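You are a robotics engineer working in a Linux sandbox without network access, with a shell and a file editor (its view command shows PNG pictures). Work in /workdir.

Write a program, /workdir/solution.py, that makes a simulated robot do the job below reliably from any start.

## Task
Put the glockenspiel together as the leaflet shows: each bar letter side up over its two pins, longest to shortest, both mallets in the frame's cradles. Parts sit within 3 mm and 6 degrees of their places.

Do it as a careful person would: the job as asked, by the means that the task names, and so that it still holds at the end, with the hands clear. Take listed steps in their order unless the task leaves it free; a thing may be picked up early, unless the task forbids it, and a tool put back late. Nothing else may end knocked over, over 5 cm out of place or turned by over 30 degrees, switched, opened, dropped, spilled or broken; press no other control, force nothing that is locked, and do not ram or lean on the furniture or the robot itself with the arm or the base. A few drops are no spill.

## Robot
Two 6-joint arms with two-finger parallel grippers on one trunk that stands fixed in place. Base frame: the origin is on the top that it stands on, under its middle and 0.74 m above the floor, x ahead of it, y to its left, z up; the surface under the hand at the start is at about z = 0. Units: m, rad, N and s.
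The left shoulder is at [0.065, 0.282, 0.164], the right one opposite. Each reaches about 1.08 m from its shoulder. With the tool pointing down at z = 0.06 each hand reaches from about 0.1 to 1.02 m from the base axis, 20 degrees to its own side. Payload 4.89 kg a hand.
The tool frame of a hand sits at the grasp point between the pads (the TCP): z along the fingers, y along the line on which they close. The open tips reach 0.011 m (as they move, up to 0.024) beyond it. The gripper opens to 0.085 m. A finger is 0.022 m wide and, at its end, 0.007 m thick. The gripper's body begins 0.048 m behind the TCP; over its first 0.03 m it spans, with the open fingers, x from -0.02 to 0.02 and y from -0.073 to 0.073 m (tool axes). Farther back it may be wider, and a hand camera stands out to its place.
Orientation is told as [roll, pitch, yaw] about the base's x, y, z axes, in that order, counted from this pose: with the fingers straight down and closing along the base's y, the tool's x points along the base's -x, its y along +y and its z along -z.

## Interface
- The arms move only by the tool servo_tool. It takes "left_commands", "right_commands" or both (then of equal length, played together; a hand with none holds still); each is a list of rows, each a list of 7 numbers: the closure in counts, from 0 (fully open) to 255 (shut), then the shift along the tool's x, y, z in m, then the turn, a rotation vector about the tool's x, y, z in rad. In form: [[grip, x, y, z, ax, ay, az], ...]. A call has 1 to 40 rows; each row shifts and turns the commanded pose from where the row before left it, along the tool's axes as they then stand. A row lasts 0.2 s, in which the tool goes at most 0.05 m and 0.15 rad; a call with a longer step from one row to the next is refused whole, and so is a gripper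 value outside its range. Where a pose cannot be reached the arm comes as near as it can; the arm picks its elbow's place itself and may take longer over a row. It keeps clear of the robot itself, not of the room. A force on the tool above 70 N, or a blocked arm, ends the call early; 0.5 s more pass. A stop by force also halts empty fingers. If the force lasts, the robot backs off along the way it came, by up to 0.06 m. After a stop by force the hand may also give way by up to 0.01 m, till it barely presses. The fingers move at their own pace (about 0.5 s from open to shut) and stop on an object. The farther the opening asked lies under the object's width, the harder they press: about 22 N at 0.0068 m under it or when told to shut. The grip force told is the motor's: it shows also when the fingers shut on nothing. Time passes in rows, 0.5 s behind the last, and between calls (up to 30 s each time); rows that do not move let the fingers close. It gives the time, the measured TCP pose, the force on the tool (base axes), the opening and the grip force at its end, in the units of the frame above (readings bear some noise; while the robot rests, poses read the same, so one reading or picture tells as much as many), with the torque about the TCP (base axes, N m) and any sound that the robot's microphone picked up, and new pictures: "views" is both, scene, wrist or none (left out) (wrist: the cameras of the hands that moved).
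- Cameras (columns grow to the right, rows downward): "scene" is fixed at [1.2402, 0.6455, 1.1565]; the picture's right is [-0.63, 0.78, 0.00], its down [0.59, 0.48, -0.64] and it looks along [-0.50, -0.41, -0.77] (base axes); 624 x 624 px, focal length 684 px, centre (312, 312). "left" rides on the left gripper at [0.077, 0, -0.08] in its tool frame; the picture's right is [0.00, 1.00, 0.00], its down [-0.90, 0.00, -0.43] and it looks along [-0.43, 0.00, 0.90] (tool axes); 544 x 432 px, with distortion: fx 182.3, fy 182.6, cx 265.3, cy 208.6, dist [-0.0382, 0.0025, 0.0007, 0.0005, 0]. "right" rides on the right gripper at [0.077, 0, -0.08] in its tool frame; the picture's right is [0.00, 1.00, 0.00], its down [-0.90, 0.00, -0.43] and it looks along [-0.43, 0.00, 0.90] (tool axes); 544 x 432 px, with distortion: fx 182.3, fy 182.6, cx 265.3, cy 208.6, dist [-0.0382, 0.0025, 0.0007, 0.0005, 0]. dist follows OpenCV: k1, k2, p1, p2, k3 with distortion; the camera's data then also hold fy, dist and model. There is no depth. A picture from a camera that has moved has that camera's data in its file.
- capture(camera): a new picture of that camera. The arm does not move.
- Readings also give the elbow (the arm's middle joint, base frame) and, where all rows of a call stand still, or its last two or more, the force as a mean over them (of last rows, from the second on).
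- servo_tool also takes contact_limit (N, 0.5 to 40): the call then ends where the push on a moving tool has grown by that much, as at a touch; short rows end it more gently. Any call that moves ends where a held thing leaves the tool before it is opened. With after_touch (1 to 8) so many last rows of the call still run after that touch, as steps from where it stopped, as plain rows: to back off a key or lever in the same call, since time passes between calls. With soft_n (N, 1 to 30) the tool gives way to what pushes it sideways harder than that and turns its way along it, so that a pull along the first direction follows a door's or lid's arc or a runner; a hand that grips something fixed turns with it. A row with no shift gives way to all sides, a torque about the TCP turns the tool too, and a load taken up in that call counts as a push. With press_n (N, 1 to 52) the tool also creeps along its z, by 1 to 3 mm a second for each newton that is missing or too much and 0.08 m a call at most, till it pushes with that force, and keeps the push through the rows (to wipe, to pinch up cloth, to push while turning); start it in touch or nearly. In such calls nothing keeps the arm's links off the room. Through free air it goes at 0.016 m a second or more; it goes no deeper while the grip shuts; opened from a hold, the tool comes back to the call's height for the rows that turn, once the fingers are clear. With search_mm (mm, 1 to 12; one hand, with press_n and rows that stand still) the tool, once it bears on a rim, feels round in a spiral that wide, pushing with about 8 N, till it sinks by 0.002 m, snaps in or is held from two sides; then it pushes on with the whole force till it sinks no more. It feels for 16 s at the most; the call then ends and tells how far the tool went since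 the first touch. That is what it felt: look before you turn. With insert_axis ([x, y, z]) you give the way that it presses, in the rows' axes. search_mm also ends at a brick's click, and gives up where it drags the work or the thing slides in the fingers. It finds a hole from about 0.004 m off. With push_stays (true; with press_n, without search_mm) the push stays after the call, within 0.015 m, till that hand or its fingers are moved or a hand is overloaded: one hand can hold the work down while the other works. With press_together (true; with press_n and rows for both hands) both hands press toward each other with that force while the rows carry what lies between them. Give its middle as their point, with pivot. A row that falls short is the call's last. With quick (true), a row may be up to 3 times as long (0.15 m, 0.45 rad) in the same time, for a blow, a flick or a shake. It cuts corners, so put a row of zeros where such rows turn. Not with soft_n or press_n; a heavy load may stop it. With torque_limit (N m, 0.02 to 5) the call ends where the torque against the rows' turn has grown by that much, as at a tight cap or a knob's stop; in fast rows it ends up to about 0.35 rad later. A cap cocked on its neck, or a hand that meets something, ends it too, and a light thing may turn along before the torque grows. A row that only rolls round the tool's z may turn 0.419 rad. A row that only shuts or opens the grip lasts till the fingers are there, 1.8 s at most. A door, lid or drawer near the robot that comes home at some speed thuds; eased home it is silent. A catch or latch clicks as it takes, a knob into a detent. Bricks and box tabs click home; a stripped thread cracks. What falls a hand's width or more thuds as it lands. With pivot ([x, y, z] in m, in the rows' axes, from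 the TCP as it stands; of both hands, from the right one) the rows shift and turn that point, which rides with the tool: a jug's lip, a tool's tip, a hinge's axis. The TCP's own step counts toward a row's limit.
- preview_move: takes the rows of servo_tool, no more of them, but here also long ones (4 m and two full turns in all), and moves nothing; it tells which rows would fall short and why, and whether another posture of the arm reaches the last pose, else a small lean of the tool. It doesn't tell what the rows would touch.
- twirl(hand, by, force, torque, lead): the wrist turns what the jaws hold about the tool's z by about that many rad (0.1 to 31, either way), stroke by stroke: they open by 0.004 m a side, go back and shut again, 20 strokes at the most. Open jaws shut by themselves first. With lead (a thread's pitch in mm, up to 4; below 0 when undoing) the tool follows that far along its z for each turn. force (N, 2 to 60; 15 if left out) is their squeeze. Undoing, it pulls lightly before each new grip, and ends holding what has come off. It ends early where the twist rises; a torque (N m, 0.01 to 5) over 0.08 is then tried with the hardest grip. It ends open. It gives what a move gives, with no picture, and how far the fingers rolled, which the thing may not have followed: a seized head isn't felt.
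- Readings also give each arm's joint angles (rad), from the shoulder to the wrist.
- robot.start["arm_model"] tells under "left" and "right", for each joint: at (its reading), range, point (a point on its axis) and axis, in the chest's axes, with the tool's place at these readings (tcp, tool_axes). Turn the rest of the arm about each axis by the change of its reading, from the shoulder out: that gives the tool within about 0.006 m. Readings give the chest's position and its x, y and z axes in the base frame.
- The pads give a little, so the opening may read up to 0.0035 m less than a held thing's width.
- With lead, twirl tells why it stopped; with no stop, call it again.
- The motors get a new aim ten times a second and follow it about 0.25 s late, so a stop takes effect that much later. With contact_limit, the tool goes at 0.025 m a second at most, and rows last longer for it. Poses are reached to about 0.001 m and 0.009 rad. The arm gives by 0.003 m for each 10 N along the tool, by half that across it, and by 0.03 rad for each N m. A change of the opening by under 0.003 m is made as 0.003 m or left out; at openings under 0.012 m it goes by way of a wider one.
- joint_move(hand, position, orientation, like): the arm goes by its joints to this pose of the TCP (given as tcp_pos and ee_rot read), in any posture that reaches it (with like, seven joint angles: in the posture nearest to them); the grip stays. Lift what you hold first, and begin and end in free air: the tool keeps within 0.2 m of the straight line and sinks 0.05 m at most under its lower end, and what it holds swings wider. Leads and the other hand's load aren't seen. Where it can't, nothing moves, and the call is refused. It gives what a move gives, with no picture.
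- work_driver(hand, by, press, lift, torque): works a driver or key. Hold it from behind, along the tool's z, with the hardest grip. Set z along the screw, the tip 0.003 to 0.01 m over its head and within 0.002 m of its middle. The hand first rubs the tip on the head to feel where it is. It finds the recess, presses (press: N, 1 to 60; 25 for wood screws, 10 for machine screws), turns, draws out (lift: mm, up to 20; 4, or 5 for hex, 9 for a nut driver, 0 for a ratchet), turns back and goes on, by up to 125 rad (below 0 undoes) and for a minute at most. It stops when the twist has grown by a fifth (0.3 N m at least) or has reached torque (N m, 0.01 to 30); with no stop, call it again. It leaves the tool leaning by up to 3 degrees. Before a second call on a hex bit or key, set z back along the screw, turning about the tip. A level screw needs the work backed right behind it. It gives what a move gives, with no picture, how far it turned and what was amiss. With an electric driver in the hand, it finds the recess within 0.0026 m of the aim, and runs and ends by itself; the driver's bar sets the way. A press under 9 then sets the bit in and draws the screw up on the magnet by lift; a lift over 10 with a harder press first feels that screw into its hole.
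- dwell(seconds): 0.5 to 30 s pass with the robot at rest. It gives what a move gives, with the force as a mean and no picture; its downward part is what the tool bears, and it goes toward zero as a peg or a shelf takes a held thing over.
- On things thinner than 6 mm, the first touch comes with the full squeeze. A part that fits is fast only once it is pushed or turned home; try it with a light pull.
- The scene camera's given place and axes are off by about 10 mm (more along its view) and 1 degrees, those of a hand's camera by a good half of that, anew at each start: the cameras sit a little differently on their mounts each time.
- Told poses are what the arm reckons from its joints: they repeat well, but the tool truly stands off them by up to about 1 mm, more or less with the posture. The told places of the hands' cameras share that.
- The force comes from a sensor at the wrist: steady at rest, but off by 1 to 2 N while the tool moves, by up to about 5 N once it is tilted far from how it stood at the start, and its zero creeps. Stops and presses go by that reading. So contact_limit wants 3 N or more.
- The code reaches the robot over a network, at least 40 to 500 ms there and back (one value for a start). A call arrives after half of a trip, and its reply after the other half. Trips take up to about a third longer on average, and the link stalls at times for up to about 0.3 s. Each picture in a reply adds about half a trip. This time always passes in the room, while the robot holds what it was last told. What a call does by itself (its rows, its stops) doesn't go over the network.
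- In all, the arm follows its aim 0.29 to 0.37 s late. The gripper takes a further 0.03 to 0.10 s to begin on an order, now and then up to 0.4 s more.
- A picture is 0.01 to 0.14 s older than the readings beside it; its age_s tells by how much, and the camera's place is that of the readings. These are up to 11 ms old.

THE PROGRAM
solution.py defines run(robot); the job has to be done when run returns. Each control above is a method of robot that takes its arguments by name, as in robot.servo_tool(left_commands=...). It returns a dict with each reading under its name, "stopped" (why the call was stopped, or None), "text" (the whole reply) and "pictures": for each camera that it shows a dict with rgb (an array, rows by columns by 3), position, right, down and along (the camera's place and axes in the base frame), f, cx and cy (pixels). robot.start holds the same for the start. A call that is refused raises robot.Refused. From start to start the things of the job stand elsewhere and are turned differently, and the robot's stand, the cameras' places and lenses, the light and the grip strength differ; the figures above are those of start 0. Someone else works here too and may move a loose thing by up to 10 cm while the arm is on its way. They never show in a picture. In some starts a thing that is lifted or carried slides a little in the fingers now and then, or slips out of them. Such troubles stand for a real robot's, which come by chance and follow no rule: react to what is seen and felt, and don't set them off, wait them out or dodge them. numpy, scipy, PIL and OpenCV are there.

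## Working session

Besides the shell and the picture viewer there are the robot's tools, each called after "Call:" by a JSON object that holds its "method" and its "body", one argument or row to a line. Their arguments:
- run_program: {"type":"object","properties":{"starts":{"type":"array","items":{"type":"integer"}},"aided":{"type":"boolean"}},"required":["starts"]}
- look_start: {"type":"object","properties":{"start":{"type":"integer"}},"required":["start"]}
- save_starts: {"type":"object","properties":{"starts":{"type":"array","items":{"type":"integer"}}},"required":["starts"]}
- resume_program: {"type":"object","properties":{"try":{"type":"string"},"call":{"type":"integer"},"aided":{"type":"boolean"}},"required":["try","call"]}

Start 0 reads:
time_s: 0.0
left_tcp_pos: [0.511, 0.3014, 0.2791]
left_ee_rot: [0.0, 0.0, 0.0]
left_force: [0.0, 0.0, 0.0]
left_ft_torque: [0.0, 0.0, 0.0]
left_gripper_width: 0.0852
left_finger_force: 0.1
left_joint angles: [-0.035, -0.093, 0.0, 1.833, 1.74, 1.571, -0.035]
left_elbow: [0.021, 0.4121, 0.5871]
right_tcp_pos: [0.5436, -0.1408, 0.3398]
right_ee_rot: [0.0, 0.0, -0.002]
right_force: [0.0, 0.0, 0.0]
right_ft_torque: [0.0, 0.0, 0.0]
right_gripper_width: 0.0852
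right_finger_force: 0.1
right_joint angles: [0.281, 0.119, 0.0, 1.463, 1.581, 1.571, 0.283]
right_elbow: [0.106, -0.3989, 0.586]
chest position: [0.0, 0.0, 0.1639]
chest axes: [[1.0, 0.0, 0.0], [0.0, 1.0, 0.0], [0.0, 0.0, 1.0]]
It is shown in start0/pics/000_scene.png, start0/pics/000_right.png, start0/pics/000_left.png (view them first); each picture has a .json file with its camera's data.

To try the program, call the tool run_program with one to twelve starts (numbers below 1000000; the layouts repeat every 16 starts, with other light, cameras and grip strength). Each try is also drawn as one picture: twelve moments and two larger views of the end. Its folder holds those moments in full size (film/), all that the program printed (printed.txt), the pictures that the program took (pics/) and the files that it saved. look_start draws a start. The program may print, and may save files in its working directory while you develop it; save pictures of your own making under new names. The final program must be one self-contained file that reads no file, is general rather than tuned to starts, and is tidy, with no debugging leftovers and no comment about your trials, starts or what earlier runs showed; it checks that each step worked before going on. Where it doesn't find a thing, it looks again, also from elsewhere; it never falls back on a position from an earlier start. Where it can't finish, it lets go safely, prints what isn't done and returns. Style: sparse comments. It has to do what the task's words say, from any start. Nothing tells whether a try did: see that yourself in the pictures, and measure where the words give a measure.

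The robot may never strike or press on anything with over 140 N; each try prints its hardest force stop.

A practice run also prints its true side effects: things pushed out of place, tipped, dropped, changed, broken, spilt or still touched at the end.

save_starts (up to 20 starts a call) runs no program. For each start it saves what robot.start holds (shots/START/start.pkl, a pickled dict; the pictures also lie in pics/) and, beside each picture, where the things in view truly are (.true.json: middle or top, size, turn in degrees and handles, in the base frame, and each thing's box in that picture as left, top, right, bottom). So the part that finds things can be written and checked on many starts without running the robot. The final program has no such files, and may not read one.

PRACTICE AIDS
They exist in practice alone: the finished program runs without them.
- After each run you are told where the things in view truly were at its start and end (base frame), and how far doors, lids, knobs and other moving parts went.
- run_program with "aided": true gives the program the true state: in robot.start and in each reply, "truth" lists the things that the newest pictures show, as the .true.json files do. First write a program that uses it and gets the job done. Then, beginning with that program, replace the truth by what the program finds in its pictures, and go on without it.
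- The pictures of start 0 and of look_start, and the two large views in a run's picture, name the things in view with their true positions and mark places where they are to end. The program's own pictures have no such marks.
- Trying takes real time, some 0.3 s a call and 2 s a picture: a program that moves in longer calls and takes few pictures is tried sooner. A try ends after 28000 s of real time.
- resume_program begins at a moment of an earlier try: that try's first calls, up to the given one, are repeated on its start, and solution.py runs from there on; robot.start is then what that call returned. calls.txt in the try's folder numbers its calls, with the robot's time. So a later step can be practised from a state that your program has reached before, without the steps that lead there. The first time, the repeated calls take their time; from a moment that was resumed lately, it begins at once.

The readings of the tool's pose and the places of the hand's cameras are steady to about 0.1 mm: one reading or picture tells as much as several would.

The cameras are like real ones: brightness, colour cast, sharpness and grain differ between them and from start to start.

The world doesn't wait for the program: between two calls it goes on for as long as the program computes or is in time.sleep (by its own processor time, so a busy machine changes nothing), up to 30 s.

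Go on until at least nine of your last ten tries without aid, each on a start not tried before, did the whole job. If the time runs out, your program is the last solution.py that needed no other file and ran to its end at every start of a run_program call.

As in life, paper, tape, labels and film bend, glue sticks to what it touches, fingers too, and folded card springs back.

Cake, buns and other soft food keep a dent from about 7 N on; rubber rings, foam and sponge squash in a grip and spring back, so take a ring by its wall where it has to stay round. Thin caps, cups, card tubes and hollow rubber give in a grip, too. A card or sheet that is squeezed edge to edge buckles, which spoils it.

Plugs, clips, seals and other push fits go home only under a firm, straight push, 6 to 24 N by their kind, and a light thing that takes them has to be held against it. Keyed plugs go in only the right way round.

```bash
cd /workdir; ls -laR . | head -50; cat start0/pics/*.json; nproc; python3 -c "import cv2, scipy, numpy; print(cv2.__version__, scipy.__version__, numpy.__version__)"
```

```text
.:
total 16
drwxr-xr-x  4 agent agent 4096 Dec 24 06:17 .
drwxr-xr-x 22 root  root  4096 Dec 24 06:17 ..
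drwxr-xr-x  2 agent agent 4096 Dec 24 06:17 pics
drwxr-xr-x  3 agent agent 4096 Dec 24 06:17 start0

./pics:
total 8
drwxr-xr-x 2 agent agent 4096 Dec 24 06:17 .
drwxr-xr-x 4 agent agent 4096 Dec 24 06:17 ..

./start0:
total 12
drwxr-xr-x 3 agent agent 4096 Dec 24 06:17 .
drwxr-xr-x 4 agent agent 4096 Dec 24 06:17 ..
drwxr-xr-x 2 agent agent 4096 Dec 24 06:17 pics

./start0/pics:
total 1424
drwxr-xr-x 2 agent agent   4096 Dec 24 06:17 .
drwxr-xr-x 3 agent agent   4096 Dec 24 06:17 ..
-rw-r--r-- 1 agent agent    269 Jan  1  1970 000_left.json
-rw-r--r-- 1 agent agent 386801 Jan  1  1970 000_left.png
-rw-r--r-- 1 agent agent    273 Jan  1  1970 000_right.json
-rw-r--r-- 1 agent agent 357661 Jan  1  1970 000_right.png
-rw-r--r-- 1 agent agent    197 Jan  1  1970 000_scene.json
-rw-r--r-- 1 agent agent 684270 Jan  1  1970 000_scene.png
{"position": [0.4338, 0.3003, 0.3579], "right": [-0.0003, 1.0, -0.0001], "down": [0.903, 0.0002, 0.4298], "along": [0.4298, 0.0, -0.903], "f": 182.3, "cx": 265.3, "cy": 208.6, "fy": 182.6, "dist": [-0.0382, 0.0025, 0.0007, 0.0005, 0], "model": "radial", "age_s": 0.031}{"position": [0.4655, -0.1408, 0.4195], "right": [0.0022, 1.0, 0.0005], "down": [0.903, -0.0022, 0.4296], "along": [0.4296, -0.0005, -0.903], "f": 182.3, "cx": 265.3, "cy": 208.6, "fy": 182.6, "dist": [-0.0382, 0.0025, 0.0007, 0.0005, 0], "model": "radial", "age_s": 0.045}{"position": [1.2402, 0.6455, 1.1565], "right": [-0.6316, 0.7753, 0.0], "down": [0.5934, 0.4834, -0.6436], "along": [-0.499, -0.4065, -0.7653], "f": 683.8, "cx": 312.0, "cy": 312.0, "age_s": 0.028}2
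4.12.0 1.16.1 2.3.5
```

View /workdir/start0/pics/000_scene.png

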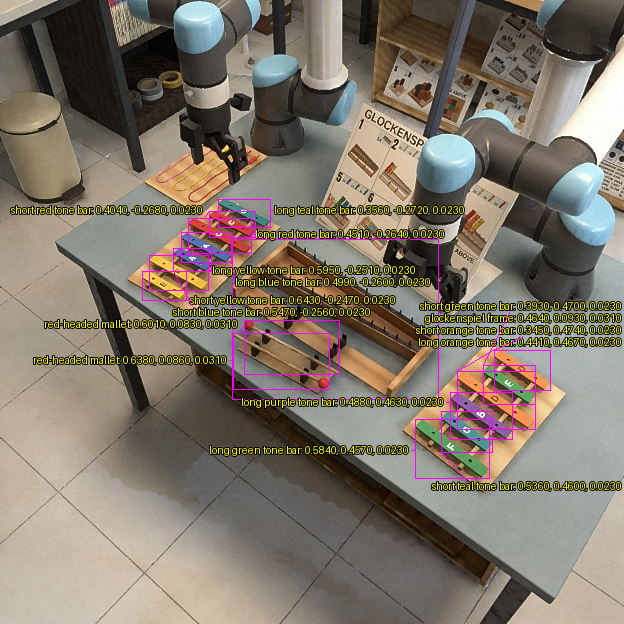

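View /workdir/start0/pics/000_right.png

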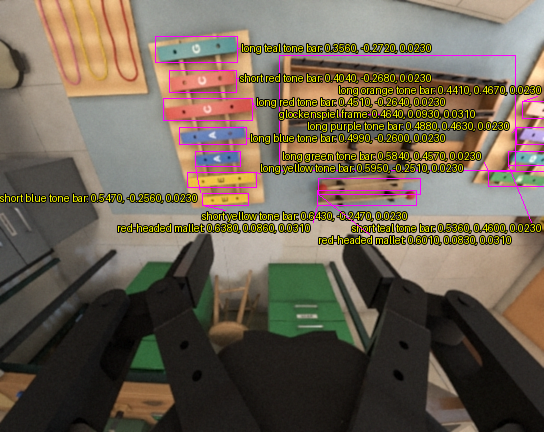

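View /workdir/start0/pics/000_left.png

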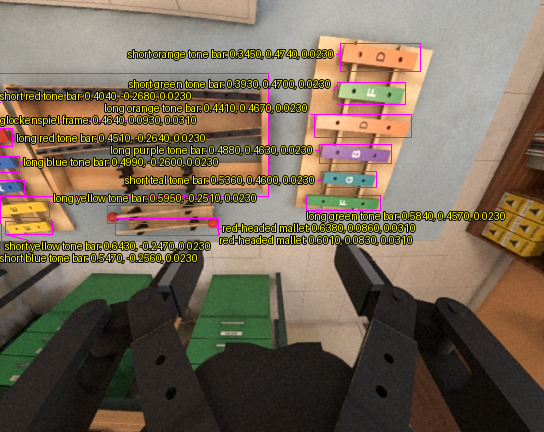

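Call:
{"method": "save_starts", "body": {
  "starts": [0,1,2,3,4,5,6,7,8,9,10,11,12,13,14,15]
}}

```text
shots/0: start.pkl, pics/000_scene.true.json, pics/000_right.true.json, pics/000_left.true.json
shots/1: start.pkl, pics/000_scene.true.json, pics/000_right.true.json, pics/000_left.true.json
shots/2: start.pkl, pics/000_scene.true.json, pics/000_right.true.json, pics/000_left.true.json
shots/3: start.pkl, pics/000_scene.true.json, pics/000_right.true.json, pics/000_left.true.json
shots/4: start.pkl, pics/000_scene.true.json, pics/000_right.true.json, pics/000_left.true.json
shots/5: start.pkl, pics/000_scene.true.json, pics/000_right.true.json, pics/000_left.true.json
shots/6: start.pkl, pics/000_scene.true.json, pics/000_right.true.json, pics/000_left.true.json
shots/7: start.pkl, pics/000_scene.true.json, pics/000_right.true.json, pics/000_left.true.json
shots/8: start.pkl, pics/000_scene.true.json, pics/000_right.true.json, pics/000_left.true.json
shots/9: start.pkl, pics/000_scene.true.json, pics/000_right.true.json, pics/000_left.true.json
shots/10: start.pkl, pics/000_scene.true.json, pics/000_right.true.json, pics/000_left.true.json
shots/11: start.pkl, pics/000_scene.true.json, pics/000_right.true.json, pics/000_left.true.json
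shots/12: start.pkl, pics/000_scene.true.json, pics/000_right.true.json, pics/000_left.true.json
shots/13: start.pkl, pics/000_scene.true.json, pics/000_right.true.json, pics/000_left.true.json
shots/14: start.pkl, pics/000_scene.true.json, pics/000_right.true.json, pics/000_left.true.json
shots/15: start.pkl, pics/000_scene.true.json, pics/000_right.true.json, pics/000_left.true.json
```

```bash
cd /workdir; ls -R shots/0; cat shots/0/pics/000_scene.true.json; python3 -c "
import pickle
s=pickle.load(open('shots/0/start.pkl','rb'))
for k,v in s.items():
    if k=='pictures':
        for c,p in v.items(): print(c,{kk:(vv if kk!='rgb' else vv.shape) for kk,vv in p.items()})
    else: print(k,':',v)
"
```

```text
shots/0:
pics
start.pkl

shots/0/pics:
000_left.json
000_left.png
000_left.true.json
000_right.json
000_right.png
000_right.true.json
000_scene.json
000_scene.png
000_scene.true.json
{"time_s": 0.0, "things": [{"name": "glockenspiel frame", "centre": [0.464, 0.093, 0.031], "size": [0.424, 0.192, 0.061], "yaw": 90.0, "tilt": 0, "foot_top_z": [0.0, 0.061], "box": [232, 239, 438, 399]}, {"name": "long red tone bar", "centre": [0.451, -0.264, 0.023], "size": [0.022, 0.173, 0.006], "yaw": -175.0, "tilt": 0, "foot_top_z": [0.02, 0.026], "box": [188, 218, 251, 253]}, {"name": "long orange tone bar", "centre": [0.441, 0.467, 0.023], "size": [0.022, 0.164, 0.006], "yaw": 176.0, "tilt": 0, "foot_top_z": [0.02, 0.026], "box": [457, 371, 535, 429]}, {"name": "long yellow tone bar", "centre": [0.595, -0.251, 0.023], "size": [0.022, 0.154, 0.006], "yaw": -175.0, "tilt": 0, "foot_top_z": [0.02, 0.026], "box": [149, 255, 208, 290]}, {"name": "long green tone bar", "centre": [0.584, 0.457, 0.023], "size": [0.022, 0.15, 0.006], "yaw": 176.0, "tilt": 0, "foot_top_z": [0.02, 0.026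], "box": [415, 419, 489, 478]}, {"name": "long teal tone bar", "centre": [0.356, -0.272, 0.023], "size": [0.022, 0.142, 0.006], "yaw": -175.0, "tilt": 0, "foot_top_z": [0.02, 0.026], "box": [218, 199, 270, 227]}, {"name": "long blue tone bar", "centre": [0.499, -0.26, 0.023], "size": [0.022, 0.134, 0.006], "yaw": -175.0, "tilt": 0, "foot_top_z": [0.02, 0.026], "box": [181, 232, 231, 262]}, {"name": "long purple tone bar", "centre": [0.488, 0.463, 0.023], "size": [0.022, 0.126, 0.006], "yaw": 176.0, "tilt": 0, "foot_top_z": [0.02, 0.026], "box": [450, 392, 512, 439]}, {"name": "short red tone bar", "centre": [0.404, -0.268, 0.023], "size": [0.022, 0.123, 0.006], "yaw": -175.0, "tilt": 0, "foot_top_z": [0.02, 0.026], "box": [209, 211, 255, 237]}, {"name": "short orange tone bar", "centre": [0.345, 0.474, 0.023], "size": [0.022, 0.116, 0.006], "yaw": 176.0, "tilt": 0, "foot_top_z": [0.02, 0.026], "box": [494, 350, 550, 390]}, {"name": "short yellow tone bar", "centre": [0.643, -0.247, 0.023], "size": [0.022, 0.109, 0.006], "yaw": -175.0, "tilt": 0, "foot_top_z": [0.02, 0.026], "box": [142, 271, 186, 300]}, {"name": "short green tone bar", "centre": [0.393, 0.47, 0.023], "size": [0.022, 0.106, 0.006], "yaw": 176.0, "tilt": 0, "foot_top_z": [0.02, 0.026], "box": [483, 365, 535, 404]}, {"name": "short teal tone bar", "centre": [0.536, 0.46, 0.023], "size": [0.022, 0.1, 0.006], "yaw": 176.0, "tilt": 0, "foot_top_z": [0.02, 0.026], "box": [441, 411, 492, 452]}, {"name": "short blue tone bar", "centre": [0.547, -0.256, 0.023], "size": [0.022, 0.095, 0.006], "yaw": -175.0, "tilt": 0, "foot_top_z": [0.02, 0.026], "box": [173, 248, 211, 271]}, {"name": "red-headed mallet", "centre": [0.638, 0.086, 0.031], "size": [0.23, 0.022, 0.022], "yaw": 96.0, "tilt": 12, "foot_top_z": [0.018,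 0.045], "box": [233, 333, 329, 389]}, {"name": "red-headed mallet", "centre": [0.601, 0.083, 0.031], "size": [0.23, 0.022, 0.022], "yaw": -84.0, "tilt": 12, "foot_top_z": [0.018, 0.045], "box": [244, 320, 339, 374]}]}stopped : None
text : time_s: 0.0
left_tcp_pos: [0.511, 0.3014, 0.2791]
left_ee_rot: [0.0, 0.0, 0.0]
left_force: [0.0, 0.0, 0.0]
left_ft_torque: [0.0, 0.0, 0.0]
left_gripper_width: 0.0852
left_finger_force: 0.1
left_joint angles: [-0.035, -0.093, 0.0, 1.833, 1.74, 1.571, -0.035]
left_elbow: [0.021, 0.4121, 0.5871]
right_tcp_pos: [0.5436, -0.1408, 0.3398]
right_ee_rot: [0.0, 0.0, -0.002]
right_force: [0.0, 0.0, 0.0]
right_ft_torque: [0.0, 0.0, 0.0]
right_gripper_width: 0.0852
right_finger_force: 0.1
right_joint angles: [0.281, 0.119, 0.0, 1.463, 1.581, 1.571, 0.283]
right_elbow: [0.106, -0.3989, 0.586]
chest position: [0.0, 0.0, 0.1639]
chest axes: [[1.0, 0.0, 0.0], [0.0, 1.0, 0.0], [0.0, 0.0, 1.0]]
time_s : 0.0
left_tcp_pos : [0.511, 0.3014, 0.2791]
left_ee_rot : [0.0, 0.0, 0.0]
left_force : [0.0, 0.0, 0.0]
left_ft_torque : [0.0, 0.0, 0.0]
left_gripper_width : 0.0852
left_finger_force : 0.1
left_joint angles : [-0.035, -0.093, 0.0, 1.833, 1.74, 1.571, -0.035]
left_elbow : [0.021, 0.4121, 0.5871]
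right_tcp_pos : [0.5436, -0.1408, 0.3398]
right_ee_rot : [0.0, 0.0, -0.002]
right_force : [0.0, 0.0, 0.0]
right_ft_torque : [0.0, 0.0, 0.0]
right_gripper_width : 0.0852
right_finger_force : 0.1
right_joint angles : [0.281, 0.119, 0.0, 1.463, 1.581, 1.571, 0.283]
right_elbow : [0.106, -0.3989, 0.586]
chest position : [0.0, 0.0, 0.1639]
chest axes : [[1.0, 0.0, 0.0], [0.0, 1.0, 0.0], [0.0, 0.0, 1.0]]
scene {'position': array([1.2402, 0.6455, 1.1565]), 'right': array([-0.6316,  0.7753,  0.    ]), 'down': array([ 0.5934,  0.4834, -0.6436]), 'along': array([-0.499 , -0.4065, -0.7653]), 'f': 683.8, 'cx': 312.0, 'cy': 312.0, 'age_s': 0.028, 'rgb': (624, 624, 3)}
right {'position': array([ 0.4655, -0.1408,  0.4195]), 'right': array([2.2e-03, 1.0e+00, 5.0e-04]), 'down': array([ 0.903 , -0.0022,  0.4296]), 'along': array([ 4.296e-01, -5.000e-04, -9.030e-01]), 'f': 182.3, 'cx': 265.3, 'cy': 208.6, 'fy': 182.6, 'dist': array([-0.0382,  0.0025,  0.0007,  0.0005,  0.    ]), 'model': 'radial', 'age_s': 0.045, 'rgb': (432, 544, 3)}
left {'position': array([0.4338, 0.3003, 0.3579]), 'right': array([-3.e-04,  1.e+00, -1.e-04]), 'down': array([9.030e-01, 2.000e-04, 4.298e-01]), 'along': array([ 0.4298,  0.    , -0.903 ]), 'f': 182.3, 'cx': 265.3, 'cy': 208.6, 'fy': 182.6, 'dist': array([-0.0382,  0.0025,  0.0007,  0.0005,  0.    ]), 'model': 'radial', 'age_s': 0.031, 'rgb': (432, 544, 3)}
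arm_model : {'left': {'at': [-0.03421, -0.09303, 0.0, 1.83312, 1.73992, 1.5708, -0.03421], 'range': [[-2.96706, 2.96706], [-1.65806, 1.95477], [0.0, 0.0], [0.03491, 2.86234], [-1.15192, 4.76475], [-2.96706, 2.96706], [-3.05433, 3.05433]], 'point': [[0.06, 0.42, 0.0], [0.0647, 0.2821, 0.0], [0.0647, 0.2821, 0.0], [0.0208, 0.4117, 0.4232], [0.407, 0.4249, 0.3571], [0.4113, 0.298, 0.3571], [0.5112, 0.3014, 0.2571]], 'axis': [[0.0, 0.0, -1.0], [-0.0342, 0.9994, 0.0], [0.0, 0.0, 0.0], [-0.0342, 0.9994, 0.0], [0.0342, -0.9994, 0.0], [0.9994, 0.0342, -0.0001], [0.0001, -0.0001, 1.0]], 'slides': [False, False, False, False, False, False, False], 'tcp': [0.5112, 0.3014, 0.1151], 'tool_axes': [[-1.0, -0.0001, 0.0001], [-0.0001, 1.0, 0.0001], [-0.0001, 0.0001, -1.0]]}, 'right': {'at': [0.281, 0.11816, 0.0, 1.46346, 1.58127, 1.56992, 0.28327], 'range': [[-2.96706, 2.96706], [-1.65806, 1.95477], [0.0, 0.0], [0.03491, 2.86234], [-1.15192, 4.76475], [-2.96706, 2.96706], [-3.05433, 3.05433]], 'point': [[0.06, -0.42, 0.0], [0.0217, -0.2874, 0.0], [0.0217, -0.2874, 0.0], [0.1062, -0.3994, 0.4221], [0.4828, -0.2907, 0.4178], [0.4476, -0.1687, 0.4178], [0.5436, -0.1409, 0.3178]], 'axis': [[0.0, 0.0, 1.0], [-0.2772, 0.9608, 0.0], [0.0, 0.0, 0.0], [-0.2772, 0.9608, 0.0], [0.2772, -0.9608, 0.0], [-0.9608, -0.2772, 0.0003], [-0.0006, 0.0007, -1.0]], 'slides': [False, False, False, False, False, False, False], 'tcp': [0.5436, -0.1408, 0.1757], 'tool_axes': [[-1.0, 0.0023, 0.0006], [0.0023, 1.0, 0.0007], [-0.0006, 0.0007, -1.0]]}}
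```

```bash
cd /workdir; mkdir -p v; python3 -c "
import cv2, numpy as np
for g in range(4):
    ims=[cv2.imread(f'shots/{s}/pics/000_scene.png') for s in range(4*g,4*g+4)]
    cv2.imwrite(f'v/scene{g}.png',np.vstack([np.hstack(ims[:2]),np.hstack(ims[2:])]))
im=cv2.imread('shots/0/pics/000_scene.png')
cv2.imwrite('v/s0big.png',cv2.resize(im[90:500,110:570],None,fx=3,fy=3,interpolation=cv2.INTER_CUBIC))
"
```

```text
(no output)
```

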